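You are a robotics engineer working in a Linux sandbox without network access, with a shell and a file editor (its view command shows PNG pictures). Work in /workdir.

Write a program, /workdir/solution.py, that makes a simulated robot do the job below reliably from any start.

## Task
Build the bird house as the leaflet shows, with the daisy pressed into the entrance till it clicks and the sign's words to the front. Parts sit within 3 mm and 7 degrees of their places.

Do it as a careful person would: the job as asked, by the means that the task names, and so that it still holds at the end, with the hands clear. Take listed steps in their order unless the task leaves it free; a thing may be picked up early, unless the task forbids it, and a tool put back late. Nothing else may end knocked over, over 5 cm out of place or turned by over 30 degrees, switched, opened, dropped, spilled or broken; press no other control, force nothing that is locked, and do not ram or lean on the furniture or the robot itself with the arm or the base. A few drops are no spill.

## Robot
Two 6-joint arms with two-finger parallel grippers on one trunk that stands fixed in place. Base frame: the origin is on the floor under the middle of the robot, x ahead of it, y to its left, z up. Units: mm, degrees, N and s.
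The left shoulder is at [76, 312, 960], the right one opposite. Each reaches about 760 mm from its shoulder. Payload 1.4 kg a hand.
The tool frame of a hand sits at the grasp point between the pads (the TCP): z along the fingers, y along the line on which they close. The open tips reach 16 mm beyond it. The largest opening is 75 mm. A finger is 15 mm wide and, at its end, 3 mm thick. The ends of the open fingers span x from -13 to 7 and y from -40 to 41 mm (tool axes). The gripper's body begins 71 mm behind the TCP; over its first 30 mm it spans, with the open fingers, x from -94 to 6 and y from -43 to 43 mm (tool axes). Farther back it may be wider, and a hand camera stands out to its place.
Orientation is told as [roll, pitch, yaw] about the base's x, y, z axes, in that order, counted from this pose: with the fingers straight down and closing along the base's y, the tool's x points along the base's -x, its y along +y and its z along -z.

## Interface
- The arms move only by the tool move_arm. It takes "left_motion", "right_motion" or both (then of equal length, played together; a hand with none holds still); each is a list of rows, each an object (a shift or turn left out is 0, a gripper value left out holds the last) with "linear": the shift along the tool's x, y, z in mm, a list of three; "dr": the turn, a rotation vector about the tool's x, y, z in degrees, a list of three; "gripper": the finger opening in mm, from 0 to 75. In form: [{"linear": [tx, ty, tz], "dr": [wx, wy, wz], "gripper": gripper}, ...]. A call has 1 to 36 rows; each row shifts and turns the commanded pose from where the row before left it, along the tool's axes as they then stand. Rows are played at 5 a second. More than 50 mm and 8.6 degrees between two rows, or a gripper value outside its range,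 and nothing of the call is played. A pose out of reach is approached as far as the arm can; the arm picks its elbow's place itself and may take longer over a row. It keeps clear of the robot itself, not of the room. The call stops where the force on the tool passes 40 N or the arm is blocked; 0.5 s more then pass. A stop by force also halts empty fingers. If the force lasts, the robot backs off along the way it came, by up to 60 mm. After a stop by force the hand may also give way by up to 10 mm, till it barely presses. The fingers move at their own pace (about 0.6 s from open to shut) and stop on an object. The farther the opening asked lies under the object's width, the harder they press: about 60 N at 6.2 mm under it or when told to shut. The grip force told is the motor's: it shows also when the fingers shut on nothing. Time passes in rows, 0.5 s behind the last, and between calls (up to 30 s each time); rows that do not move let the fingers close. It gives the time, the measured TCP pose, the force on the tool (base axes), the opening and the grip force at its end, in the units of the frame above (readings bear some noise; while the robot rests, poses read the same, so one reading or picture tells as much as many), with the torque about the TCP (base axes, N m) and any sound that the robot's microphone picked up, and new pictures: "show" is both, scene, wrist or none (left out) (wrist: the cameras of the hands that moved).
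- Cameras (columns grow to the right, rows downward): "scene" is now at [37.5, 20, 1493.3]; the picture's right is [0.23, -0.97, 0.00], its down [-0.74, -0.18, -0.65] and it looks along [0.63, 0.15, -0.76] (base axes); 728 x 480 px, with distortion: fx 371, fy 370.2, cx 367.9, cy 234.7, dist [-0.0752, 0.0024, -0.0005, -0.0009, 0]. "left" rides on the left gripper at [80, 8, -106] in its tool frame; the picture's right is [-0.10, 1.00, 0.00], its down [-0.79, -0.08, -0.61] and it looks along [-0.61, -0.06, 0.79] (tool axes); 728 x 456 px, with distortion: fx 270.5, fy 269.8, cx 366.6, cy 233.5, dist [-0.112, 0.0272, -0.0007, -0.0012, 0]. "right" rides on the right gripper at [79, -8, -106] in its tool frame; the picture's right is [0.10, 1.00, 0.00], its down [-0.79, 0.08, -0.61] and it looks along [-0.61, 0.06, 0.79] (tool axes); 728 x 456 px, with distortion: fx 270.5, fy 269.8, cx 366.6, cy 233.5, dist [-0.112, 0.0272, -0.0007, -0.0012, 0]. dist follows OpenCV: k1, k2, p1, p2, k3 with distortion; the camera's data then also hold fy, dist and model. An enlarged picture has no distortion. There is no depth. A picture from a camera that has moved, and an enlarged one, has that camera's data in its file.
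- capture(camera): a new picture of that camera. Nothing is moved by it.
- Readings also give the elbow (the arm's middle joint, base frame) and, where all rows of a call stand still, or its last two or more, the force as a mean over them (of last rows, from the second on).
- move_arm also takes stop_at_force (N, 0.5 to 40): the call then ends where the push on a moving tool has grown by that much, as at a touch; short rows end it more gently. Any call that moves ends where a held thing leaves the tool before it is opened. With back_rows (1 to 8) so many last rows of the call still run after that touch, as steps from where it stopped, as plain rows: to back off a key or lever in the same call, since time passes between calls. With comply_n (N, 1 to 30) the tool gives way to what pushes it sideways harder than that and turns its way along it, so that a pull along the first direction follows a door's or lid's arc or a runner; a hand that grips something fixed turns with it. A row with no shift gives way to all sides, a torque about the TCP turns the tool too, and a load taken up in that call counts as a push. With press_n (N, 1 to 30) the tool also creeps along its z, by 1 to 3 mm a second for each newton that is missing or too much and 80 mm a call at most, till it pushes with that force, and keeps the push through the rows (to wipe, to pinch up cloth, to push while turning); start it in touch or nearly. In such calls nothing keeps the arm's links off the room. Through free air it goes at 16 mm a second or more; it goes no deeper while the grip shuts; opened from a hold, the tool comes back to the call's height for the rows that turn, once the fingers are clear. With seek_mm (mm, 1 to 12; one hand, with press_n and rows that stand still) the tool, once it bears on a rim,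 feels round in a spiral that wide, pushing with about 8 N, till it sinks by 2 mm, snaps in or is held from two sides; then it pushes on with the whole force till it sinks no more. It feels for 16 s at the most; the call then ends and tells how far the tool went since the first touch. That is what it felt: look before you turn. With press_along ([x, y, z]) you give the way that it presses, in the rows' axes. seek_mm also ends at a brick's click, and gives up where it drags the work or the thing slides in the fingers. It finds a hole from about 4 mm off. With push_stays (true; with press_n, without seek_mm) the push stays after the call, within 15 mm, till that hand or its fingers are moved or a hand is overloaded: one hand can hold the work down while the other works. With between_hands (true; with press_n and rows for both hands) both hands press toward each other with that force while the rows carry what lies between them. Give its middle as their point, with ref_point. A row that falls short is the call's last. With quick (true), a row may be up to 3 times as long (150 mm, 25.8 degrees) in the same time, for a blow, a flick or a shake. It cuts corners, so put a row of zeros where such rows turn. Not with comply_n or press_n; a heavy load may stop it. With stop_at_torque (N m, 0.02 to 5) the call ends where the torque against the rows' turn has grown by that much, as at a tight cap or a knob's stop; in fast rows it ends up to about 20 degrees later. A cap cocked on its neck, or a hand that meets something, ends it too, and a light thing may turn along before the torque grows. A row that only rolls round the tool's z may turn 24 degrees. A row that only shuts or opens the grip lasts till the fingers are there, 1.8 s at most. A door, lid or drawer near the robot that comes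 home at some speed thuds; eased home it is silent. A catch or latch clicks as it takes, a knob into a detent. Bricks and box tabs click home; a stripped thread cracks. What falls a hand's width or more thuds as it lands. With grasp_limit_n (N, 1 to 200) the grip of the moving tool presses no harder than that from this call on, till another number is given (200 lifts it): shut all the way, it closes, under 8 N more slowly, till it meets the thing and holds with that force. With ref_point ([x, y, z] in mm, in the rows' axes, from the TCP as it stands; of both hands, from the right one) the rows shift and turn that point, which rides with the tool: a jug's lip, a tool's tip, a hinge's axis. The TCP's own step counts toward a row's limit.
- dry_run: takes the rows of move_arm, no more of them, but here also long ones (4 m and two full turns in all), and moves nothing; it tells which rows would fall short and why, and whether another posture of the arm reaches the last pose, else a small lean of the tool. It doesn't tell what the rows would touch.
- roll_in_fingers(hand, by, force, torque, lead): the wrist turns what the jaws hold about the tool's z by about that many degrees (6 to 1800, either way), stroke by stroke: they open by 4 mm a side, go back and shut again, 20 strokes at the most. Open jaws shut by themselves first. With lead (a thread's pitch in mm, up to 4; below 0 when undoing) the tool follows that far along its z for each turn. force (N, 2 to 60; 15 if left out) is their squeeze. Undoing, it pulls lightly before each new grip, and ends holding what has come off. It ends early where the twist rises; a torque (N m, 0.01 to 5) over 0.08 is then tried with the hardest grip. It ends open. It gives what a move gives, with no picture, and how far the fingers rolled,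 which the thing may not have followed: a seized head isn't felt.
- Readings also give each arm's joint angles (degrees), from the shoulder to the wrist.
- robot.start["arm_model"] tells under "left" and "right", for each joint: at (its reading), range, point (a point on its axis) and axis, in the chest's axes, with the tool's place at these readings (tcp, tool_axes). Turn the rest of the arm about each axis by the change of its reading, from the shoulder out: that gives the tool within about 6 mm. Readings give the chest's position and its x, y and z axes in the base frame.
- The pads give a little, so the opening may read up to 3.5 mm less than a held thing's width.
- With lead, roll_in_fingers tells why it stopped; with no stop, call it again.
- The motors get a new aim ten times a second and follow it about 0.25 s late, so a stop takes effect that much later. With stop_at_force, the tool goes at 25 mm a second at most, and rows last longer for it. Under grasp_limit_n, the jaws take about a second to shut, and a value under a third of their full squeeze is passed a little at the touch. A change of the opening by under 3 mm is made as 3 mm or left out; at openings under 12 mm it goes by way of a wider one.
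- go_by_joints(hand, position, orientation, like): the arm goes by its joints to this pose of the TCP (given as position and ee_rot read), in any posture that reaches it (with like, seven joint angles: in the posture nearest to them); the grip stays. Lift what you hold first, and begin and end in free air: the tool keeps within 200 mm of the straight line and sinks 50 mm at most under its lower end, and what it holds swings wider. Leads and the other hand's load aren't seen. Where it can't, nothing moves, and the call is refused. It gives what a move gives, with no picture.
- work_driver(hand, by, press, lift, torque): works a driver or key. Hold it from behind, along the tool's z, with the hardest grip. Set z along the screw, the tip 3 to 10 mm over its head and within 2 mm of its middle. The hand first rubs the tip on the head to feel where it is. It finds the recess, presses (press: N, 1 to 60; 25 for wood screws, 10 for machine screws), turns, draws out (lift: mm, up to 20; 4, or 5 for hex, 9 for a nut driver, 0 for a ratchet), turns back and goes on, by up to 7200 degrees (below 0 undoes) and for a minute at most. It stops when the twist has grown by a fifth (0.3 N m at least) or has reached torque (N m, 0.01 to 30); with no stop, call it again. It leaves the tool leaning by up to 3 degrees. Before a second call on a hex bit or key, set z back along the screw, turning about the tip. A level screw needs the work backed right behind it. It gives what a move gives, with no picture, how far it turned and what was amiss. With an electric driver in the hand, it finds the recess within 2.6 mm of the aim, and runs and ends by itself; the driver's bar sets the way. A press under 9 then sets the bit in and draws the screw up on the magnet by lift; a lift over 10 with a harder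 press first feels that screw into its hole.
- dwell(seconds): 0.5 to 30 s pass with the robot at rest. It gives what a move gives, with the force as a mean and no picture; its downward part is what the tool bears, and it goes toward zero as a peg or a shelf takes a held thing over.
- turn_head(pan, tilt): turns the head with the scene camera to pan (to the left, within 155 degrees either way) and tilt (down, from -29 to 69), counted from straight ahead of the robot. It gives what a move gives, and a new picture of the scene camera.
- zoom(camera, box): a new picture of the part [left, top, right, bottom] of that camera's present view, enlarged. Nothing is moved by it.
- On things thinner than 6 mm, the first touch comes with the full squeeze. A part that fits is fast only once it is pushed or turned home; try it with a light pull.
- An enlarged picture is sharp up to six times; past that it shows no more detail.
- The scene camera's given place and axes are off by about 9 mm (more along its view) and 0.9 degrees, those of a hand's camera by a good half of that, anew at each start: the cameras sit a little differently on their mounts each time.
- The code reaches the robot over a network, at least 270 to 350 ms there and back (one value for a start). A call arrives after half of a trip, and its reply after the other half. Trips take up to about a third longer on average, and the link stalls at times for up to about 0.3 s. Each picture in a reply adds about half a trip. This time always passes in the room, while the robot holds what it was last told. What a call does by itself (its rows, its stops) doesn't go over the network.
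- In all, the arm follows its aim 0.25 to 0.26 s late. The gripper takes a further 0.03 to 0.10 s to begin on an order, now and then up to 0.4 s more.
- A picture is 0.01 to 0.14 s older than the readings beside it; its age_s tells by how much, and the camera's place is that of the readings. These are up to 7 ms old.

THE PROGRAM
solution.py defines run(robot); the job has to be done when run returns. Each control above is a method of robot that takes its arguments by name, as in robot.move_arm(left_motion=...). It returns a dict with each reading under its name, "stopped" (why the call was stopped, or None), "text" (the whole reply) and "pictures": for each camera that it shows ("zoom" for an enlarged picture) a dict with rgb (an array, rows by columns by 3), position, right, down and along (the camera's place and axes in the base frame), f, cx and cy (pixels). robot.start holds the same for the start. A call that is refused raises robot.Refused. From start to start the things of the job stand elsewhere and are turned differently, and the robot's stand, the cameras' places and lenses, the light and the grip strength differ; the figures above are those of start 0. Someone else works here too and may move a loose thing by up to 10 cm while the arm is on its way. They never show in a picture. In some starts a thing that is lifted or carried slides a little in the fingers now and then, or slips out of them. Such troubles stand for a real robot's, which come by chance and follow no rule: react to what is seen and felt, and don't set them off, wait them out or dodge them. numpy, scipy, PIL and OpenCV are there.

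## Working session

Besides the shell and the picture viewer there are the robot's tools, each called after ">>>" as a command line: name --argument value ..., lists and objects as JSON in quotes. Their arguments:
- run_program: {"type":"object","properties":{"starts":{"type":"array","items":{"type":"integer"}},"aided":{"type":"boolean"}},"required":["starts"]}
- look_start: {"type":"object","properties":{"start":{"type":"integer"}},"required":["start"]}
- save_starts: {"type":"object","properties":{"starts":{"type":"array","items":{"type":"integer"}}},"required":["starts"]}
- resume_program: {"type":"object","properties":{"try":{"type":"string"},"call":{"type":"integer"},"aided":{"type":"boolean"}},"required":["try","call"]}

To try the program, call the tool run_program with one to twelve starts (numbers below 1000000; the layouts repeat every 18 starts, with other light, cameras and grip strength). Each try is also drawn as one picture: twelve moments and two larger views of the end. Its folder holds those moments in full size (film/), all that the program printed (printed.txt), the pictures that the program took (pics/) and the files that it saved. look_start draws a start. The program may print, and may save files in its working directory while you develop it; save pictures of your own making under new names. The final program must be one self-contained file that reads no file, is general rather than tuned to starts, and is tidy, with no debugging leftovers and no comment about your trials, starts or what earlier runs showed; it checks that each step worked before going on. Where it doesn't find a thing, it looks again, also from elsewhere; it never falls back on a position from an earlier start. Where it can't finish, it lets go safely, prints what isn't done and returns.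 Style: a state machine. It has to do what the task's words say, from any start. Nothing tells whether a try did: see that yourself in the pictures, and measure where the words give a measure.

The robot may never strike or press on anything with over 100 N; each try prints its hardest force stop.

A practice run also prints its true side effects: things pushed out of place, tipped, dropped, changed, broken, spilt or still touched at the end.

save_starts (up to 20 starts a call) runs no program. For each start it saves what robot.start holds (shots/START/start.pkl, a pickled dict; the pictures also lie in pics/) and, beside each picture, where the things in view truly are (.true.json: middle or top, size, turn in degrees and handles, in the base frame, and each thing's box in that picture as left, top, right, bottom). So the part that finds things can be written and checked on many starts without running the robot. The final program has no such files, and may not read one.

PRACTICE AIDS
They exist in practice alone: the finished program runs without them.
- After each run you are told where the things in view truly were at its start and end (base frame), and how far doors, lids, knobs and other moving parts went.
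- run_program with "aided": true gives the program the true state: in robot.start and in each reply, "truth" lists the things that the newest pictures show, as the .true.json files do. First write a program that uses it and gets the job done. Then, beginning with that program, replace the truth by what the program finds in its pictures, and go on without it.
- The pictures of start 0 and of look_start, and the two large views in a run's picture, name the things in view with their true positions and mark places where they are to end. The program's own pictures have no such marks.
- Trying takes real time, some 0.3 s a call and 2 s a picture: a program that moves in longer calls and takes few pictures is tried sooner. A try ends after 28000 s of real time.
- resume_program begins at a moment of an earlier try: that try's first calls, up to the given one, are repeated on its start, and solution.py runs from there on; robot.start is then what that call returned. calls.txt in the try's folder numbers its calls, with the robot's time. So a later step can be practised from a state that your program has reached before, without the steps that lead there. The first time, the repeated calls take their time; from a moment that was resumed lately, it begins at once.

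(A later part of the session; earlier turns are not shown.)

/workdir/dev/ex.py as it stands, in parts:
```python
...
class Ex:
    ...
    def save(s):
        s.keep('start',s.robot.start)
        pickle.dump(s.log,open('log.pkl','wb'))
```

>>> run_program --starts '[212,213,214,215,216,217,218,219,220,221,222,223]'

```text
start 212: the program ran to its end; ended at 1455 s after 793 calls; force stops 0; side effects: none; picture: runs/042_start212/film.png
truly, at the start (base frame, mm): lawn plate middle [472.0, 0.0, 758.0], turned -171.0 degrees; corner post middle [380.0, 410.0, 812.0], turned -91.0 degrees; corner post middle [379.0, 340.0, 812.0], turned -91.0 degrees; corner post middle [379.0, 270.0, 812.0], turned -91.0 degrees; corner post middle [378.0, 200.0, 812.0], turned -91.0 degrees; side wall middle [469.0, 369.0, 806.0], turned -91.0 degrees; side wall middle [468.0, 239.0, 806.0], turned -91.0 degrees; plain gable middle [579.0, 368.0, 833.0], turned -91.0 degrees; entrance gable middle [578.0, 238.0, 833.0], turned -91.0 degrees; pitched roof middle [575.0, -250.0, 802.0], turned -90.0 degrees; picket fence middle [385.0, -210.0, 782.0], turned -90.0 degrees; picket fence middle [385.0, -310.0, 782.0], turned -90.0 degrees; garden sign middle [465.0, -390.0, 800.0], turned -90.0 degrees; daisy ring middle [380.0, -409.0, 768.0], turned 0.0 degrees; roof board middle [495.0, -295.0, 759.0], turned -90.0 degrees; wall board middle [489.0, 304.0, 763.0], turned -91.0 degrees
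truly, at the end (base frame, mm): lawn plate middle [425.0, 28.0, 758.0], turned -88.0 degrees; corner post middle [404.0, 70.0, 811.0], turned -88.0 degrees; corner post middle [488.0, 72.0, 811.0], turned -89.0 degrees; corner post middle [490.0, -12.0, 811.0], turned -179.0 degrees; corner post middle [406.0, -14.0, 811.0], turned -91.0 degrees; side wall middle [447.0, 71.0, 816.0], turned -178.0 degrees; side wall middle [449.0, -13.0, 816.0], turned -179.0 degrees; plain gable middle [489.0, 31.0, 843.0], turned -88.0 degrees; entrance gable middle [405.0, 28.0, 843.0], turned -88.0 degrees; pitched roof middle [446.0, 29.0, 900.0], turned -88.0 degrees; picket fence middle [356.0, 87.0, 780.0], turned -89.0 degrees; picket fence middle [359.0, -34.0, 780.0], turned -88.0 degrees; garden sign middle [378.0, 100.0, 798.0], turned -89.0 degrees; wooden bird middle [446.0, 31.0, 957.0], turned -88.0 degrees; daisy ring middle [400.0, 28.0, 850.0], turned 92.0 degrees; art brush middle [340.0, -590.0, 755.0], turned -90.0 degrees
truly, parts that move: thirty second key slides from 0 (shut) to 2 (open) mm: -0 at the start, -0 to -0 on the way, -0 at the end
Setback: the roof sticks on its way in.
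   at call 699
The bird house is built.
cpu 181.253579497 calls 793 t 1453.3

start 213: the program ran to its end; ended at 1498 s after 803 calls; force stops 0; side effects: none; picture: runs/042_start213/film.png
truly, at the start (base frame, mm): lawn plate middle [369.0, 77.0, 758.0], turned 71.0 degrees; corner post middle [285.0, 460.0, 812.0], turned -90.0 degrees; corner post middle [285.0, 390.0, 812.0], turned -90.0 degrees; corner post middle [285.0, 320.0, 812.0], turned -90.0 degrees; corner post middle [285.0, 250.0, 812.0], turned -90.0 degrees; side wall middle [375.0, 420.0, 806.0], turned -90.0 degrees; side wall middle [375.0, 290.0, 806.0], turned -90.0 degrees; plain gable middle [485.0, 420.0, 833.0], turned -90.0 degrees; entrance gable middle [485.0, 290.0, 833.0], turned -90.0 degrees; pitched roof middle [494.0, -174.0, 802.0], turned -89.0 degrees; picket fence middle [304.0, -137.0, 782.0], turned -89.0 degrees; picket fence middle [306.0, -237.0, 782.0], turned -89.0 degrees; garden sign middle [387.0, -316.0, 800.0], turned -89.0 degrees; wooden bird middle [506.0, -348.0, 778.0], turned -14.0 degrees; daisy ring middle [371.0, -95.0, 768.0], turned -90.0 degrees; roof board middle [415.0, -220.0, 759.0], turned -89.0 degrees
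truly, at the end (base frame, mm): lawn plate middle [433.0, 45.0, 758.0], turned -89.0 degrees; corner post middle [413.0, 87.0, 811.0], turned -177.0 degrees; corner post middle [497.0, 88.0, 811.0], turned -179.0 degrees; corner post middle [414.0, 3.0, 811.0], turned 179.0 degrees; plain gable middle [498.0, 45.0, 843.0], turned -89.0 degrees; entrance gable middle [414.0, 44.0, 843.0], turned -89.0 degrees; pitched roof middle [455.0, 45.0, 900.0], turned -89.0 degrees; picket fence middle [364.0, 104.0, 780.0], turned -89.0 degrees; picket fence middle [366.0, -16.0, 780.0], turned -90.0 degrees; garden sign middle [386.0, 117.0, 798.0], turned -90.0 degrees; wooden bird middle [455.0, 46.0, 957.0], turned -90.0 degrees; daisy ring middle [408.0, 44.0, 850.0], turned 91.0 degrees; art brush middle [240.0, -540.0, 755.0], turned -90.0 degrees; gel swatch tile middle [340.0, -540.0, 751.0], turned -90.0 degrees; gel swatch tile middle [340.0, -450.0, 751.0], turned -90.0 degrees; gel pot lid middle [350.0, -680.0, 783.0], turned -90.0 degrees
truly, parts that move: thirty second key slides from 0 (shut) to 2 (open) mm: -0 at the start, -0 to -0 on the way, -0 at the end; sixty second key slides from 0 (shut) to 2 (open) mm: -0 at the start, -0 to -0 on the way, -0 at the end
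The bird house is built.
cpu 150.251007278 calls 803 t 1496.2

start 214: the program ran to its end; ended at 1542 s after 779 calls; force stops 0; side effects: none; picture: runs/042_start214/film.png
truly, at the start (base frame, mm): lawn plate middle [418.0, -63.0, 758.0], turned 5.0 degrees; corner post middle [289.0, 336.0, 812.0], turned -93.0 degrees; corner post middle [286.0, 266.0, 812.0], turned -93.0 degrees; corner post middle [282.0, 196.0, 812.0], turned -93.0 degrees; corner post middle [279.0, 126.0, 812.0], turned -93.0 degrees; side wall middle [377.0, 292.0, 806.0], turned -93.0 degrees; side wall middle [371.0, 162.0, 806.0], turned -93.0 degrees; plain gable middle [487.0, 286.0, 833.0], turned -93.0 degrees; entrance gable middle [481.0, 156.0, 833.0], turned -93.0 degrees; pitched roof middle [462.0, -291.0, 802.0], turned -94.0 degrees; picket fence middle [275.0, -239.0, 782.0], turned -94.0 degrees; picket fence middle [268.0, -339.0, 782.0], turned -94.0 degrees; garden sign middle [343.0, -424.0, 800.0], turned -94.0 degrees; wooden bird middle [521.0, -451.0, 778.0], turned -134.0 degrees; daisy ring middle [326.0, -338.0, 768.0], turned -20.0 degrees; roof board middle [379.0, -331.0, 759.0], turned -94.0 degrees
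truly, at the end (base frame, mm): lawn plate middle [435.0, -28.0, 758.0], turned -90.0 degrees; corner post middle [415.0, -70.0, 811.0], turned 179.0 degrees; corner post middle [499.0, 14.0, 811.0], turned -2.0 degrees; corner post middle [415.0, 14.0, 811.0], turned -178.0 degrees; plain gable middle [499.0, -29.0, 843.0], turned -90.0 degrees; entrance gable middle [415.0, -29.0, 843.0], turned -90.0 degrees; pitched roof middle [457.0, -29.0, 900.0], turned -90.0 degrees; picket fence middle [367.0, 32.0, 780.0], turned -90.0 degrees; picket fence middle [367.0, -88.0, 780.0], turned 89.0 degrees; garden sign middle [390.0, 45.0, 798.0], turned -90.0 degrees; wooden bird middle [457.0, -27.0, 957.0], turned -91.0 degrees; daisy ring middle [410.0, -29.0, 850.0], turned -90.0 degrees; art brush middle [240.0, -640.0, 755.0], turned -90.0 degrees; gel swatch tile middle [340.0, -550.0, 751.0], turned -90.0 degrees; gel swatch tile middle [340.0, -640.0, 751.0], turned -90.0 degrees; blue t-shirt middle [321.0, 743.0, 782.0], its own corners (two of the hem, then the upper outer ends) [[325.0, 664.0, 751.0], [317.0, 736.0, 751.0], [419.0, 792.0, 751.0], [244.0, 688.0, 751.0]], the middle of its top edge [343.0, 827.0, 755.0], 21% lying open
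truly, parts that move: thirty second key slides from 0 (shut) to 2 (open) mm: -0 at the start, -0 to -0 on the way, -0 at the end; sixty second key slides from 0 (shut) to 2 (open) mm: -0 at the start, -0 to -0 on the way, -0 at the end
The bird house is built.
cpu 140.285162489 calls 779 t 1539.2

start 215: the program ran to its end; ended at 1430 s after 763 calls; force stops 0; side effects: none; picture: runs/042_start215/film.png
truly, at the start (base frame, mm): lawn plate middle [375.0, 7.0, 758.0], turned -99.0 degrees; corner post middle [277.0, 422.0, 812.0], turned -90.0 degrees; corner post middle [277.0, 352.0, 812.0], turned -90.0 degrees; corner post middle [278.0, 282.0, 812.0], turned -90.0 degrees; corner post middle [278.0, 212.0, 812.0], turned -90.0 degrees; side wall middle [367.0, 383.0, 806.0], turned -90.0 degrees; side wall middle [368.0, 253.0, 806.0], turned -90.0 degrees; plain gable middle [477.0, 384.0, 833.0], turned -90.0 degrees; entrance gable middle [478.0, 254.0, 833.0], turned -90.0 degrees; pitched roof middle [475.0, -231.0, 802.0], turned -84.0 degrees; picket fence middle [282.0, -210.0, 782.0], turned -84.0 degrees; picket fence middle [292.0, -310.0, 782.0], turned -84.0 degrees; garden sign middle [379.0, -382.0, 800.0], turned -84.0 degrees; wooden bird middle [514.0, -388.0, 778.0], turned -173.0 degrees; daisy ring middle [359.0, -200.0, 768.0], turned -170.0 degrees; roof board middle [399.0, -284.0, 759.0], turned -84.0 degrees
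truly, at the end (base frame, mm): lawn plate middle [430.0, 32.0, 758.0], turned -90.0 degrees; corner post middle [410.0, -11.0, 811.0], turned -180.0 degrees; corner post middle [410.0, 74.0, 811.0], turned 3.0 degrees; entrance gable middle [410.0, 31.0, 843.0], turned -90.0 degrees; pitched roof middle [451.0, 31.0, 900.0], turned -89.0 degrees; picket fence middle [361.0, 91.0, 780.0], turned -89.0 degrees; picket fence middle [362.0, -29.0, 780.0], turned 91.0 degrees; garden sign middle [384.0, 104.0, 798.0], turned -90.0 degrees; wooden bird middle [451.0, 33.0, 957.0], turned -90.0 degrees; daisy ring middle [405.0, 31.0, 850.0], turned 91.0 degrees; art brush middle [240.0, -590.0, 755.0], turned -90.0 degrees; gel swatch tile middle [340.0, -500.0, 751.0], turned -90.0 degrees; gel swatch tile middle [340.0, -590.0, 751.0], turned -90.0 degrees; gel pot lid middle [350.0, -730.0, 783.0], turned -90.0 degrees; gel pot middle [350.0, -730.0, 768.0], turned -90.0 degrees; thirty second key middle [507.0, -559.0, 849.0], slid to -0.0 (shut 0.0, open 2.0)
truly, parts that move: thirty second key slides from 0 (shut) to 2 (open) mm: -0 at the start, -0 to -0 on the way, -0 at the end; sixty second key slides from 0 (shut) to 2 (open) mm: -0 at the start, -0 to -0 on the way, -0 at the end
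The bird house is built.
cpu 143.367958722 calls 763 t 1427.7

start 216: the program ran to its end; ended at 1282 s after 690 calls; force stops 0; side effects: none; picture: runs/042_start216/film.png
truly, at the start (base frame, mm): lawn plate middle [487.0, 36.0, 758.0], turned -91.0 degrees; corner post middle [377.0, 444.0, 812.0], turned -96.0 degrees; corner post middle [370.0, 374.0, 812.0], turned -96.0 degrees; corner post middle [362.0, 304.0, 812.0], turned -96.0 degrees; corner post middle [355.0, 235.0, 812.0], turned -96.0 degrees; side wall middle [462.0, 395.0, 806.0], turned -96.0 degrees; side wall middle [449.0, 265.0, 806.0], turned -96.0 degrees; plain gable middle [572.0, 384.0, 833.0], turned -96.0 degrees; entrance gable middle [558.0, 254.0, 833.0], turned -96.0 degrees; pitched roof middle [573.0, -189.0, 802.0], turned -89.0 degrees; picket fence middle [382.0, -154.0, 782.0], turned -89.0 degrees; picket fence middle [385.0, -254.0, 782.0], turned -89.0 degrees; garden sign middle [467.0, -332.0, 800.0], turned -89.0 degrees; wooden bird middle [582.0, -333.0, 779.0], turned -89.0 degrees; daisy ring middle [467.0, -214.0, 768.0], turned -94.0 degrees; roof board middle [494.0, -236.0, 759.0], turned -89.0 degrees
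truly, at the end (base frame, mm): lawn plate middle [433.0, 33.0, 758.0], turned -90.0 degrees; corner post middle [413.0, -9.0, 811.0], turned -90.0 degrees; corner post middle [413.0, 75.0, 811.0], turned -88.0 degrees; entrance gable middle [413.0, 33.0, 843.0], turned -90.0 degrees; pitched roof middle [454.0, 33.0, 900.0], turned -90.0 degrees; picket fence middle [365.0, 93.0, 780.0], turned -90.0 degrees; picket fence middle [365.0, -27.0, 780.0], turned -91.0 degrees; garden sign middle [387.0, 106.0, 798.0], turned -90.0 degrees; wooden bird middle [454.0, 34.0, 957.0], turned -89.0 degrees; daisy ring middle [407.0, 33.0, 850.0], turned 89.0 degrees; art brush middle [340.0, -540.0, 755.0], turned -90.0 degrees; gel swatch tile middle [440.0, -540.0, 751.0], turned -90.0 degrees; gel swatch tile middle [440.0, -450.0, 751.0], turned -90.0 degrees; gel pot lid middle [450.0, -680.0, 783.0], turned -90.0 degrees; gel pot middle [450.0, -680.0, 768.0], turned -90.0 degrees; wall board middle [475.0, 328.0, 763.0], turned -96.0 degrees
The bird house is built.
cpu 119.94603015 calls 690 t 1280.3

start 217: the program ran to its end; ended at 1598 s after 834 calls; force stops 0; side effects: none; picture: runs/042_start217/film.png
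truly, at the start (base frame, mm): lawn plate middle [385.0, 25.0, 758.0], turned -6.0 degrees; corner post middle [282.0, 452.0, 812.0], turned -88.0 degrees; corner post middle [284.0, 382.0, 812.0], turned -88.0 degrees; corner post middle [287.0, 312.0, 812.0], turned -88.0 degrees; corner post middle [290.0, 242.0, 812.0], turned -88.0 degrees; side wall middle [373.0, 415.0, 806.0], turned -88.0 degrees; side wall middle [378.0, 286.0, 806.0], turned -88.0 degrees; plain gable middle [483.0, 420.0, 833.0], turned -88.0 degrees; entrance gable middle [488.0, 290.0, 833.0], turned -88.0 degrees; pitched roof middle [490.0, -195.0, 802.0], turned -89.0 degrees; picket fence middle [299.0, -159.0, 782.0], turned -89.0 degrees; picket fence middle [302.0, -259.0, 782.0], turned -89.0 degrees; garden sign middle [384.0, -337.0, 800.0], turned -89.0 degrees; wooden bird middle [458.0, -357.0, 763.0], turned 107.0 degrees; daisy ring middle [386.0, -142.0, 768.0], turned -2.0 degrees; roof board middle [411.0, -241.0, 759.0], turned -89.0 degrees
truly, at the end (base frame, mm): lawn plate middle [432.0, 43.0, 758.0], turned -90.0 degrees; corner post middle [412.0, 1.0, 811.0], turned 180.0 degrees; corner post middle [497.0, 85.0, 811.0], turned 179.0 degrees; corner post middle [496.0, 1.0, 811.0], turned 0.0 degrees; corner post middle [412.0, 85.0, 811.0], turned 179.0 degrees; side wall middle [455.0, 85.0, 816.0], turned 180.0 degrees; side wall middle [455.0, 1.0, 816.0], turned -180.0 degrees; plain gable middle [496.0, 43.0, 843.0], turned -90.0 degrees; entrance gable middle [412.0, 43.0, 843.0], turned -90.0 degrees; pitched roof middle [453.0, 43.0, 900.0], turned -90.0 degrees; picket fence middle [365.0, 104.0, 780.0], turned -91.0 degrees; picket fence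 middle [363.0, -16.0, 780.0], turned -90.0 degrees; garden sign middle [387.0, 117.0, 798.0], turned -91.0 degrees; wooden bird middle [453.0, 44.0, 957.0], turned -89.0 degrees; daisy ring middle [407.0, 43.0, 850.0], turned -90.0 degrees; art brush middle [240.0, -540.0, 755.0], turned -90.0 degrees
truly, parts that move: thirty second key slides from 0 (shut) to 2 (open) mm: -0 at the start, -0 to -0 on the way, -0 at the end
The bird house is built.
cpu 153.424780619 calls 834 t 1595.4

start 218: the program ran to its end; ended at 1357 s after 703 calls; force stops 0; side effects: none; picture: runs/042_start218/film.png
truly, at the start (base frame, mm): lawn plate middle [557.0, 98.0, 758.0], turned 179.0 degrees; corner post middle [420.0, 497.0, 812.0], turned -90.0 degrees; corner post middle [420.0, 427.0, 812.0], turned -90.0 degrees; corner post middle [421.0, 357.0, 812.0], turned -90.0 degrees; corner post middle [421.0, 287.0, 812.0], turned -90.0 degrees; side wall middle [510.0, 457.0, 806.0], turned -90.0 degrees; side wall middle [511.0, 327.0, 806.0], turned -90.0 degrees; plain gable middle [620.0, 458.0, 833.0], turned -90.0 degrees; entrance gable middle [621.0, 328.0, 833.0], turned -90.0 degrees; pitched roof middle [615.0, -149.0, 802.0], turned -92.0 degrees; picket fence middle [427.0, -103.0, 782.0], turned -92.0 degrees; picket fence middle [423.0, -203.0, 782.0], turned -92.0 degrees; garden sign middle [501.0, -285.0, 800.0], turned -92.0 degrees; wooden bird middle [674.0, -299.0, 778.0], turned -23.0 degrees; daisy ring middle [494.0, -148.0, 768.0], turned 70.0 degrees; art brush middle [390.0, -490.0, 755.0], turned -90.0 degrees
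truly, at the end (base frame, mm): lawn plate middle [453.0, 74.0, 758.0], turned -90.0 degrees; corner post middle [434.0, 116.0, 811.0], turned -88.0 degrees; corner post middle [433.0, 31.0, 811.0], turned -1.0 degrees; entrance gable middle [434.0, 73.0, 843.0], turned -90.0 degrees; pitched roof middle [476.0, 73.0, 900.0], turned -89.0 degrees; picket fence middle [386.0, 134.0, 780.0], turned -90.0 degrees; picket fence middle [385.0, 13.0, 780.0], turned -90.0 degrees; garden sign middle [408.0, 146.0, 798.0], turned -91.0 degrees; wooden bird middle [476.0, 75.0, 957.0], turned -90.0 degrees; daisy ring middle [429.0, 73.0, 850.0], turned 57.0 degrees; art brush middle [390.0, -490.0, 755.0], turned -90.0 degrees; gel pot lid middle [500.0, -630.0, 783.0], turned -90.0 degrees; gel swatch tile middle [490.0, -490.0, 751.0], turned -90.0 degrees; gel pot middle [500.0, -630.0, 768.0], turned -90.0 degrees; gel swatch tile middle [490.0, -400.0, 751.0], turned -90.0 degrees; wall board middle [530.0, 392.0, 763.0], turned -90.0 degrees
truly, parts that move: thirty second key slides from 0 (shut) to 2 (open) mm: -0 at the start, -0 to -0 on the way, -0 at the end; sixty second key slides from 0 (shut) to 2 (open) mm: -0 at the start, -0 to -0 on the way, -0 at the end
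The bird house is built.
cpu 147.927967404 calls 703 t 1354.6

start 219: the program ran to its end; ended at 1549 s after 792 calls; force stops 0; side effects: none; picture: runs/042_start219/film.png
truly, at the start (base frame, mm): lawn plate middle [331.0, 16.0, 758.0], turned -99.0 degrees; corner post middle [224.0, 416.0, 812.0], turned -92.0 degrees; corner post middle [221.0, 346.0, 812.0], turned -92.0 degrees; corner post middle [218.0, 276.0, 812.0], turned -92.0 degrees; corner post middle [216.0, 206.0, 812.0], turned -92.0 degrees; side wall middle [312.0, 372.0, 806.0], turned -92.0 degrees; side wall middle [307.0, 242.0, 806.0], turned -92.0 degrees; plain gable middle [422.0, 368.0, 833.0], turned -92.0 degrees; entrance gable middle [417.0, 238.0, 833.0], turned -92.0 degrees; pitched roof middle [436.0, -233.0, 802.0], turned -96.0 degrees; picket fence middle [252.0, -172.0, 782.0], turned -96.0 degrees; picket fence middle [241.0, -271.0, 782.0], turned -96.0 degrees; garden sign middle [311.0, -360.0, 800.0], turned -96.0 degrees; wooden bird middle [425.0, -376.0, 779.0], turned -96.0 degrees; daisy ring middle [325.0, -214.0, 768.0], turned 32.0 degrees; roof board middle [352.0, -269.0, 759.0], turned -96.0 degrees
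truly, at the end (base frame, mm): lawn plate middle [427.0, 29.0, 758.0], turned -91.0 degrees; corner post middle [406.0, -12.0, 811.0], turned 176.0 degrees; corner post middle [407.0, 72.0, 811.0], turned -89.0 degrees; entrance gable middle [407.0, 30.0, 843.0], turned -91.0 degrees; pitched roof middle [448.0, 29.0, 900.0], turned -91.0 degrees; picket fence middle [360.0, 91.0, 780.0], turned -91.0 degrees; picket fence middle [357.0, -30.0, 780.0], turned -92.0 degrees; garden sign middle [382.0, 104.0, 798.0], turned -87.0 degrees; wooden bird middle [447.0, 31.0, 957.0], turned -90.0 degrees; daisy ring middle [401.0, 30.0, 850.0], turned -91.0 degrees; art brush middle [190.0, -590.0, 755.0], turned -90.0 degrees; gel swatch tile middle [290.0, -500.0, 751.0], turned -90.0 degrees; gel swatch tile middle [290.0, -590.0, 751.0], turned -90.0 degrees; thirty second key middle [457.0, -559.0, 849.0], slid to -0.0 (shut 0.0, open 2.0); sixty second key middle [457.0, -589.0, 849.0], slid to -0.0 (shut 0.0, open 2.0); gel pot lid middle [300.0, -730.0, 783.0], turned -90.0 degrees
truly, parts that move: thirty second key slides from 0 (shut) to 2 (open) mm: -0 at the start, -0 to -0 on the way, -0 at the end; sixty second key slides from 0 (shut) to 2 (open) mm: -0 at the start, -0 to -0 on the way, -0 at the end
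The bird house is built.
cpu 151.752782235 calls 792 t 1547.0

start 220: the program ran to its end; ended at 1526 s after 804 calls; force stops 0; side effects: none; picture: runs/042_start220/film.png
truly, at the start (base frame, mm): lawn plate middle [410.0, 16.0, 758.0], turned -88.0 degrees; corner post middle [288.0, 426.0, 812.0], turned -93.0 degrees; corner post middle [285.0, 356.0, 812.0], turned -93.0 degrees; corner post middle [282.0, 287.0, 812.0], turned -93.0 degrees; corner post middle [278.0, 217.0, 812.0], turned -93.0 degrees; side wall middle [376.0, 382.0, 806.0], turned -93.0 degrees; side wall middle [370.0, 252.0, 806.0], turned -93.0 degrees; plain gable middle [486.0, 377.0, 833.0], turned -93.0 degrees; entrance gable middle [480.0, 247.0, 833.0], turned -93.0 degrees; pitched roof middle [486.0, -233.0, 802.0], turned -91.0 degrees; picket fence middle [297.0, -188.0, 782.0], turned -91.0 degrees; picket fence middle [295.0, -288.0, 782.0], turned -91.0 degrees; garden sign middle [373.0, -370.0, 800.0], turned -91.0 degrees; wooden bird middle [538.0, -393.0, 778.0], turned -162.0 degrees; daisy ring middle [354.0, -225.0, 768.0], turned -152.0 degrees; roof board middle [405.0, -276.0, 759.0], turned -91.0 degrees
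truly, at the end (base frame, mm): lawn plate middle [439.0, 27.0, 758.0], turned -92.0 degrees; corner post middle [418.0, -15.0, 811.0], turned 176.0 degrees; corner post middle [420.0, 69.0, 811.0], turned 0.0 degrees; entrance gable middle [419.0, 27.0, 843.0], turned -92.0 degrees; pitched roof middle [460.0, 26.0, 900.0], turned -91.0 degrees; picket fence middle [373.0, 88.0, 780.0], turned -91.0 degrees; picket fence middle [369.0, -31.0, 780.0], turned -91.0 degrees; garden sign middle [395.0, 101.0, 798.0], turned -92.0 degrees; wooden bird middle [460.0, 27.0, 957.0], turned -91.0 degrees; daisy ring middle [414.0, 27.0, 850.0], turned 88.0 degrees; art brush middle [240.0, -590.0, 755.0], turned -90.0 degrees; gel swatch tile middle [340.0, -500.0, 751.0], turned -90.0 degrees; gel swatch tile middle [340.0, -590.0, 751.0], turned -90.0 degrees; gel pot lid middle [350.0, -730.0, 783.0], turned -90.0 degrees; thirty second key middle [507.0, -559.0, 849.0], slid to -0.0 (shut 0.0, open 2.0); sixty second key middle [507.0, -589.0, 849.0], slid to -0.0 (shut 0.0, open 2.0)
truly, parts that move: thirty second key slides from 0 (shut) to 2 (open) mm: -0 at the start, -0 to -0 on the way, -0 at the end; sixty second key slides from 0 (shut) to 2 (open) mm: -0 at the start, -0 to -0 on the way, -0 at the end
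The bird house is built.
cpu 157.233592376 calls 804 t 1523.7

start 221: the program ran to its end; ended at 1242 s after 671 calls; force stops 0; side effects: none; picture: runs/042_start221/film.png
truly, at the start (base frame, mm): lawn plate middle [438.0, 105.0, 758.0], turned -94.0 degrees; corner post middle [337.0, 483.0, 812.0], turned -88.0 degrees; corner post middle [339.0, 413.0, 812.0], turned -88.0 degrees; corner post middle [341.0, 343.0, 812.0], turned -88.0 degrees; corner post middle [343.0, 273.0, 812.0], turned -88.0 degrees; side wall middle [428.0, 446.0, 806.0], turned -88.0 degrees; side wall middle [432.0, 316.0, 806.0], turned -88.0 degrees; plain gable middle [538.0, 449.0, 833.0], turned -88.0 degrees; entrance gable middle [542.0, 319.0, 833.0], turned -88.0 degrees; pitched roof middle [516.0, -145.0, 802.0], turned -90.0 degrees; picket fence middle [326.0, -105.0, 782.0], turned -90.0 degrees; picket fence middle [326.0, -205.0, 782.0], turned -90.0 degrees; garden sign middle [406.0, -285.0, 800.0], turned -90.0 degrees; wooden bird middle [521.0, -288.0, 779.0], turned -90.0 degrees; daisy ring middle [412.0, -183.0, 768.0], turned -94.0 degrees; roof board middle [436.0, -190.0, 759.0], turned -90.0 degrees
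truly, at the end (base frame, mm): lawn plate middle [421.0, 70.0, 758.0], turned -90.0 degrees; corner post middle [401.0, 28.0, 811.0], turned -90.0 degrees; corner post middle [485.0, 112.0, 811.0], turned -91.0 degrees; corner post middle [401.0, 112.0, 811.0], turned -88.0 degrees; plain gable middle [484.0, 70.0, 843.0], turned -90.0 degrees; entrance gable middle [401.0, 69.0, 843.0], turned -90.0 degrees; pitched roof middle [443.0, 70.0, 900.0], turned -89.0 degrees; picket fence middle [353.0, 130.0, 780.0], turned -91.0 degrees; picket fence middle [352.0, 10.0, 780.0], turned -91.0 degrees; garden sign middle [375.0, 143.0, 798.0], turned -90.0 degrees; wooden bird middle [442.0, 71.0, 957.0], turned -90.0 degrees; daisy ring middle [395.0, 69.0, 850.0], turned 90.0 degrees; art brush middle [290.0, -490.0, 755.0], turned -90.0 degrees; gel pot lid middle [400.0, -630.0, 783.0], turned -90.0 degrees; gel swatch tile middle [390.0, -490.0, 751.0], turned -90.0 degrees; gel pot middle [400.0, -630.0, 768.0], turned -90.0 degrees
truly, parts that move: thirty second key slides from 0 (shut) to 2 (open) mm: -0 at the start, -0 to -0 on the way, -0 at the end; sixty second key slides from 0 (shut) to 2 (open) mm: -0 at the start, -0 to -0 on the way, -0 at the end
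The bird house is built.
cpu 108.313842191 calls 671 t 1239.6

start 222: the program ran to its end; ended at 1595 s after 829 calls; force stops 0; side effects: none; picture: runs/042_start222/film.png
truly, at the start (base frame, mm): lawn plate middle [396.0, -26.0, 758.0], turned 15.0 degrees; corner post middle [233.0, 387.0, 812.0], turned -86.0 degrees; corner post middle [238.0, 317.0, 812.0], turned -86.0 degrees; corner post middle [243.0, 247.0, 812.0], turned -86.0 degrees; corner post middle [248.0, 177.0, 812.0], turned -86.0 degrees; side wall middle [326.0, 353.0, 806.0], turned -86.0 degrees; side wall middle [335.0, 223.0, 806.0], turned -86.0 degrees; plain gable middle [436.0, 361.0, 833.0], turned -86.0 degrees; entrance gable middle [445.0, 231.0, 833.0], turned -86.0 degrees; pitched roof middle [442.0, -221.0, 799.0], turned -4.0 degrees; picket fence middle [235.0, -210.0, 782.0], turned -90.0 degrees; picket fence middle [235.0, -310.0, 782.0], turned -90.0 degrees; garden sign middle [315.0, -390.0, 800.0], turned -90.0 degrees; wooden bird middle [430.0, -394.0, 779.0], turned -90.0 degrees; daisy ring middle [199.0, -391.0, 768.0], turned 156.0 degrees; roof board middle [345.0, -295.0, 759.0], turned -90.0 degrees
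truly, at the end (base frame, mm): lawn plate middle [428.0, 27.0, 758.0], turned -90.0 degrees; corner post middle [408.0, -15.0, 811.0], turned 179.0 degrees; corner post middle [408.0, 69.0, 811.0], turned -178.0 degrees; entrance gable middle [408.0, 27.0, 843.0], turned -90.0 degrees; pitched roof middle [449.0, 27.0, 900.0], turned -89.0 degrees; picket fence middle [360.0, 87.0, 780.0], turned -89.0 degrees; picket fence middle [360.0, -33.0, 780.0], turned 89.0 degrees; garden sign middle [382.0, 101.0, 798.0], turned -90.0 degrees; wooden bird middle [449.0, 29.0, 957.0], turned -90.0 degrees; daisy ring middle [403.0, 27.0, 850.0], turned -90.0 degrees; art brush middle [190.0, -590.0, 755.0], turned -90.0 degrees; gel swatch tile middle [290.0, -500.0, 751.0], turned -90.0 degrees; gel swatch tile middle [290.0, -590.0, 751.0], turned -90.0 degrees; thirty second key middle [457.0, -559.0, 849.0], slid to -0.0 (shut 0.0, open 2.0); sixty second key middle [457.0, -589.0, 849.0], slid to -0.0 (shut 0.0, open 2.0); gel pot lid middle [300.0, -730.0, 783.0], turned -90.0 degrees
truly, parts that move: thirty second key slides from 0 (shut) to 2 (open) mm: -0 at the start, -0 to -0 on the way, -0 at the end; sixty second key slides from 0 (shut) to 2 (open) mm: -0 at the start, -0 to -0 on the way, -0 at the end
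The bird house is built.
cpu 182.562050319 calls 829 t 1593.3

start 223: the program ran to its end; ended at 1457 s after 793 calls; force stops 0; side effects: none; picture: runs/042_start223/film.png
truly, at the start (base frame, mm): lawn plate middle [478.0, -51.0, 758.0], turned -11.0 degrees; corner post middle [381.0, 350.0, 812.0], turned -89.0 degrees; corner post middle [382.0, 280.0, 812.0], turned -89.0 degrees; corner post middle [383.0, 210.0, 812.0], turned -89.0 degrees; corner post middle [384.0, 140.0, 812.0], turned -89.0 degrees; side wall middle [472.0, 311.0, 806.0], turned -89.0 degrees; side wall middle [473.0, 181.0, 806.0], turned -89.0 degrees; plain gable middle [582.0, 312.0, 833.0], turned -89.0 degrees; entrance gable middle [583.0, 182.0, 833.0], turned -89.0 degrees; pitched roof middle [575.0, -300.0, 802.0], turned -90.0 degrees; picket fence middle [385.0, -260.0, 782.0], turned -90.0 degrees; picket fence middle [385.0, -360.0, 782.0], turned -90.0 degrees; garden sign middle [465.0, -440.0, 800.0], turned -90.0 degrees; wooden bird middle [650.0, -454.0, 772.0], turned 34.0 degrees; daisy ring middle [350.0, -466.0, 768.0], turned -155.0 degrees; art brush middle [340.0, -640.0, 755.0], turned -90.0 degrees
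truly, at the end (base frame, mm): lawn plate middle [435.0, -26.0, 758.0], turned -90.0 degrees; corner post middle [415.0, -68.0, 811.0], turned -92.0 degrees; corner post middle [499.0, 16.0, 811.0], turned 179.0 degrees; corner post middle [498.0, -68.0, 811.0], turned -90.0 degrees; corner post middle [415.0, 17.0, 811.0], turned 180.0 degrees; side wall middle [457.0, 16.0, 816.0], turned 180.0 degrees; side wall middle [457.0, -68.0, 816.0], turned 179.0 degrees; plain gable middle [498.0, -26.0, 843.0], turned -90.0 degrees; entrance gable middle [415.0, -25.0, 843.0], turned -90.0 degrees; pitched roof middle [456.0, -26.0, 900.0], turned -91.0 degrees; picket fence middle [367.0, 34.0, 780.0], turned -90.0 degrees; picket fence middle [367.0, -86.0, 780.0], turned -90.0 degrees; garden sign middle [389.0, 47.0, 798.0], turned -90.0 degrees; wooden bird middle [455.0, -24.0, 957.0], turned -92.0 degrees; daisy ring middle [409.0, -25.0, 850.0], turned -90.0 degrees; art brush middle [340.0, -640.0, 755.0], turned -90.0 degrees
truly, parts that move: thirty second key slides from 0 (shut) to 2 (open) mm: -0 at the start, -0 to -0 on the way, -0 at the end
Setback: the side wall sticks on its way in.
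   at call 317
The bird house is built.
cpu 162.369288277 calls 793 t 1455.4
```

```bash
cd /workdir; cat sp.sh; ./sp.sh 042_start212 682 712 190; echo; ./sp.sh 042_start223 303 330 190
```

```text
#!/bin/bash
# sp.sh run from to : short spy log
awk -v a=${2:-0} -v b=${3:-99999} '$1!="#"{n=$1} n>=a && n<=b' runs/$1/spy.txt | grep -v -E "^[0-9]+ (capture|zoom)" | sed 's/stopped=None {}//; s/move_arm//; s/_motion//; s/ g=[0-9.]*//; s/[{}'"'"']//g; s/, / /g; s/  */ /g' | cut -c1-${4:-200}
682 right: 4 t=1242.2 p=[451.1 19.1 953.7] r=[-1.4 -36.8 2.2] f=[1.3 1.0 0.3] gap=13.3 
# mouth [[-0.8 -2.2 0.2] [-0.6 -2.2 0.1]] rot [-0.1 0.2 -0.2] lag [ 4.2 1.8 -0.3]
685 right: 4 t=1250.8 p=[448.7 18.9 964.4] r=[-1.4 -36.7 2.3] f=[1.1 0.8 0.3] gap=13.3 
686 right: 4 t=1252.4 p=[447.9 18.8 956.1] r=[-1.3 -36.5 2.7] f=[1.3 1.8 -0.3] gap=13.3 
# mouth [[-2.0 0.9 3.0] [-2.0 0.9 2.9]] rot [-0.1 0.2 -0. ] lag [ 2.7 2.5 -0.4]
689 right: 4 t=1256.3 p=[449.4 20.4 955.2] r=[-0.9 -36.9 2.4] f=[0.5 0.2 -0.8] gap=13.3 
# lead -2.6 -> [-0.4 -0.8 2.1 -0.5 -0.2 -0.1]
690 right: 20 t=1261.1 p=[450.0 21.5 950.4] r=[-1.0 -36.8 2.5] f=[0.9 0.9 -0.6] gap=13.3 
# rub -5.5 -> [ 0.7 -1.4 -2.7 -0.4 -0.1 -0. ]
# felt [0.0,0.0,2.1]
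691 right: 5 t=1262.9 p=[449.5 19.4 968.8] r=[-1.2 -36.7 2.5] f=[4.9 7.1 2.4] gap=13.3 
692 right: 4 t=1264.5 p=[449.1 20.7 959.5] r=[-1.1 -36.8 2.6] f=[1.0 0.4 0.0] gap=13.3 
# mouth [[0.8 -0.4 6.6] [0.2 -0.4 6.1]] rot [-0.4 0. 0.4] lag [ 3.3 2.6 -0.1]
# felt [0.0,-0.0,2.1]
695 right: 4 t=1269.0 p=[449.2 19.9 954.8] r=[-1.1 -36.6 2.2] f=[-2.8 -2.5 -1.5] gap=13.3 
# lead -2.6 -> [-0.4 -0.4 -0.6 -0.2 0. 0. ]
696 right: 20 t=1273.8 p=[448.6 19.8 949.1] r=[-1.3 -36.0 2.4] f=[3.3 3.3 1.3] gap=13.3 
# rub -5.5 -> [-0.6 0.3 -6.5 0.4 0.2 0.1]
697 right: 2 t=1275.0 p=[448.1 19.5 946.7] r=[-1.2 -36.0 2.4] f=[3.3 4.8 0.2] gap=13.3 
698 right: 2 t=1276.2 p=[448.7 20.3 946.1] r=[-1.1 -36.1 2.3] f=[-0.2 0.2 0.3] gap=13.3 
699 right: 4 t=1277.8 p=[448.8 19.6 946.1] r=[-1.1 -36.0 2.3] f=[-0.6 0.7 -1.1] gap=13.3 
# push_home [-0.8 0.1 8.1 0.4 0. 0.1]
# Setback: the roof sticks on its way in.
# recover roof 12 R14/40
700 right: 4 t=1279.4 p=[448.6 20.1 945.7] r=[-1.0 -36.1 2.3] f=[4.7 5.1 0.7] gap=13.3 
701 right: 6 t=1281.4 p=[448.7 19.6 976.9] r=[-0.9 -36.4 2.4] f=[-1.0 -1.3 -0.6] gap=13.3 
# survey roof 12 R14/40
702 right: 36 t=1290.1 p=[334.9 -466.5 1025.3] r=[-4.4 -13.0 -37.3] f=[1.1 0.3 -2.3] gap=13.3 
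703 right: 13 t=1293.5 p=[195.6 -526.0 1018.7] r=[1.1 -5.2 -55.2] f=[-0.7 2.3 -2.3] gap=13.3 
704 turn_head pan: 0 tilt: 52 t=1294.8 p=[195.8 -525.7 1018.7] r=[1.1 -5.2 -55.1] f=[-0.7 0.8 -1.6] gap=13.3 
# choose roof None
# steady roof 12 R14/0.0
# carry roof 12 R14/0.0
707 right: 36 t=1305.1 p=[477.3 -156.2 1028.5] r=[-5.7 -30.7 -7.2] f=[3.1 1.0 1.4] gap=13.3 
708 right: 11 t=1308.1 p=[449.3 16.8 1003.4] r=[-1.8 -37.9 2.3] f=[-5.8 -5.0 -4.2] gap=13.3 
# mouth [[-2.6 0.5 51.5] [-2.1 0.5 50.4]] rot [-0.8 0.1 -0.4] lag [4.8 2.8 4. ]
# insert roof 12 R14/0.0
711 right: 6 t=1313.3 p=[451.4 18.3 973.7] r=[-2.1 -37.6 2.6] f=[-0.3 0.2 0.6] gap=13.3 
712 right: 4 t=1314.9 p=[452.3 19.2 963.5] r=[-2.1 -37.5 2.6] f=[0.3 0.0 -0.4] gap=13.3 

# mouth [[0.2 -1.4 4.7] [0.2 -1.7 4.8]] rot [-0.3 -0.1 -0.2] lag [-1.4 1. -0.9]
# felt [0.0,0.0,1.7]
305 left: 4 t=552.5 p=[460.9 22.7 956.6] r=[-0.7 -37.5 -90.7] f=[0.3 -1.7 0.3] gap=69.7 
# lead -2.6 -> [-1.2 -0.4 -1.3 -0.1 0.1 -0.2]
306 left: 2 t=553.7 p=[460.9 22.5 952.6] r=[-0.7 -37.5 -90.7] f=[0.7 -1.2 -0.6] gap=69.7 
# lead -5.5 -> [-1.2 -0.6 -5.3 -0.1 0.1 -0.2]
307 left: 2 t=554.9 p=[459.8 21.9 946.4] r=[-0.7 -37.5 -90.8] f=[-1.6 0.6 -0.8] gap=69.7 
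308 left: 6 t=556.9 p=[459.2 22.3 934.4] r=[-0.7 -37.5 -90.8] f=[0.4 -1.4 0.7] gap=69.7 
309 left: 5 t=558.7 p=[459.2 22.3 923.8] r=[-0.4 -37.6 -91.0] f=[1.0 -0.5 0.2] gap=69.7 
310 left: 3 t=560.1 p=[459.9 20.9 917.1] r=[-0.1 -37.8 -91.3] f=[3.1 -1.7 0.5] gap=69.7 
311 left: 3 t=561.5 p=[459.8 21.9 908.6] r=[-0.2 -37.7 -91.1] f=[-0.1 -0.1 0.3] gap=69.7 
312 left: 3 t=562.9 p=[459.4 21.7 900.7] r=[-0.2 -37.8 -91.1] f=[1.9 -0.2 0.8] gap=69.7 
313 left: 3 t=564.3 p=[459.7 21.8 893.0] r=[-0.2 -37.7 -91.1] f=[-0.4 -0.2 0.5] gap=69.7 
314 left: 3 t=565.8 p=[459.5 21.6 885.3] r=[-0.3 -37.7 -91.1] f=[-3.9 2.2 -0.6] gap=69.7 
315 left: 2 t=567.0 p=[460.2 22.2 885.4] r=[-0.2 -37.7 -91.0] f=[-0.1 0.3 0.2] gap=69.7 
316 left: 6 t=569.0 p=[459.4 23.7 873.4] r=[-0.7 -36.9 -90.8] f=[0.7 -0.9 1.0] gap=69.7 
317 left: 5 t=570.8 p=[459.0 23.0 874.3] r=[-0.5 -37.1 -91.1] f=[0.4 -0.8 -1.0] gap=69.7 
# push_home [-3. 0.7 16.3 0.3 -0. -0.5]
# Setback: the side wall sticks on its way in.
# recover side wall 5 L71/40
318 left: 4 t=572.4 p=[458.4 22.3 874.0] r=[-0.5 -37.1 -91.1] f=[2.0 -1.3 -0.7] gap=69.7 
319 left: 16 t=576.4 p=[459.9 21.6 982.2] r=[-0.4 -37.5 -91.0] f=[-1.0 1.2 -0.8] gap=69.7 
# survey side wall 5 L71/40
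320 left: 36 t=584.6 p=[221.4 520.9 1019.7] r=[-1.2 -5.9 47.2] f=[-1.2 -0.6 -0.6] gap=69.7 
321 left: 2 t=585.8 p=[194.5 525.5 1021.2] r=[0.0 -4.9 54.8] f=[2.2 0.4 0.1] gap=69.7 
322 turn_head pan: 0 tilt: 52 t=587.1 p=[194.9 -525.0 1020.9] r=[-0.2 -5.2 -54.8] f=[-0.4 -0.3 0.4] gap=28.1 
# choose side wall None
# steady side wall 5 L71/0.0
# carry side wall 5 L71/0.0
326 left: 36 t=597.4 p=[471.7 63.8 990.9] r=[-2.8 -35.0 -82.1] f=[-2.8 1.6 -0.8] gap=69.7 
327 left: 2 t=598.6 p=[459.3 21.8 988.2] r=[-0.8 -36.9 -90.9] f=[-7.8 3.1 -4.1] gap=69.7 
# mouth [[-1.1 0.7 32.0] [-1.1 0.7 32.0]] rot [ 0.2 0. -0. ] lag [0.1 1.8 0.4]
# insert side wall 5 L71/0.0
330 left: 4 t=601.5 p=[459.5 21.8 975.0] r=[-1.0 -37.0 -90.8] f=[2.3 -1.9 1.4] gap=69.7 
```

```bash
cd /workdir; head -5 runs/041_start207/calls.txt | cut -c1-200; ls runs/041_start207/pics | wc -l; ls runs/041_start207/pics | grep scene | grep png | head -20; grep -h "Setback" runs/03[4-9]_*/printed.txt runs/04[12]_*/printed.txt | grep -v 040 | sort | uniq -c | sort -rn
```

```text
1 2.9 s move_arm
2 5.8 s move_arm
3 7.2 s turn_head
4 8.1 s zoom
5 9.4 s zoom
560
000_scene.png
004_scene.png
072_scene.png
113_scene.png
143_scene.png
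185_scene.png
222_scene.png
237_scene.png
277_scene.png
322_scene.png
370_scene.png
423_scene.png
498_scene.png
619_scene.png
656_scene.png
697_scene.png
736_scene.png
774_scene.png
814_scene.png
     38 Setback: the post cannot be brought to its place.
      9 Setback: the post has slipped from the fingers.
      7 Setback: the side wall cannot be brought to its place.
      7 Setback: the plate or board is not where it was.
      7 Setback: the entrance gable cannot be brought to its place.
      6 Setback: the bird cannot be brought to its place.
      5 Setback: the roof is not where it was.
      2 Setback: the roof sticks on its way in.
      2 Setback: the post is not where it was.
      2 Setback: the entrance gable has slid in the fingers.
      1 Setback: the side wall sticks on its way in.
      1 Setback: the side wall has slipped from the fingers.
      1 Setback: the roof has slipped from the fingers.
      1 Setback: the fingers missed the bird.
      1 Setback: the fingers are stopped short of the entrance gable.
      1 Setback: the fingers are stopped short of the bird.
      1 Setback: the entrance gable has slipped from the fingers.
      1 Setback: the bird is not to be seen in its place.
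```

```bash
cd /workdir; python - <<'P'
from PIL import Image
ims=[Image.open(f'runs/041_start207/pics/{n}_scene.png').crop((170,170,520,400)).resize((700,460)) for n in ('143','185','222','237')]
W=Image.new('RGB',(1400,920))
for k,i in enumerate(ims): W.paste(i,(700*(k%2),460*(k//2)))
W.save('dev/v.png')
P
```

```text
(no output)
```

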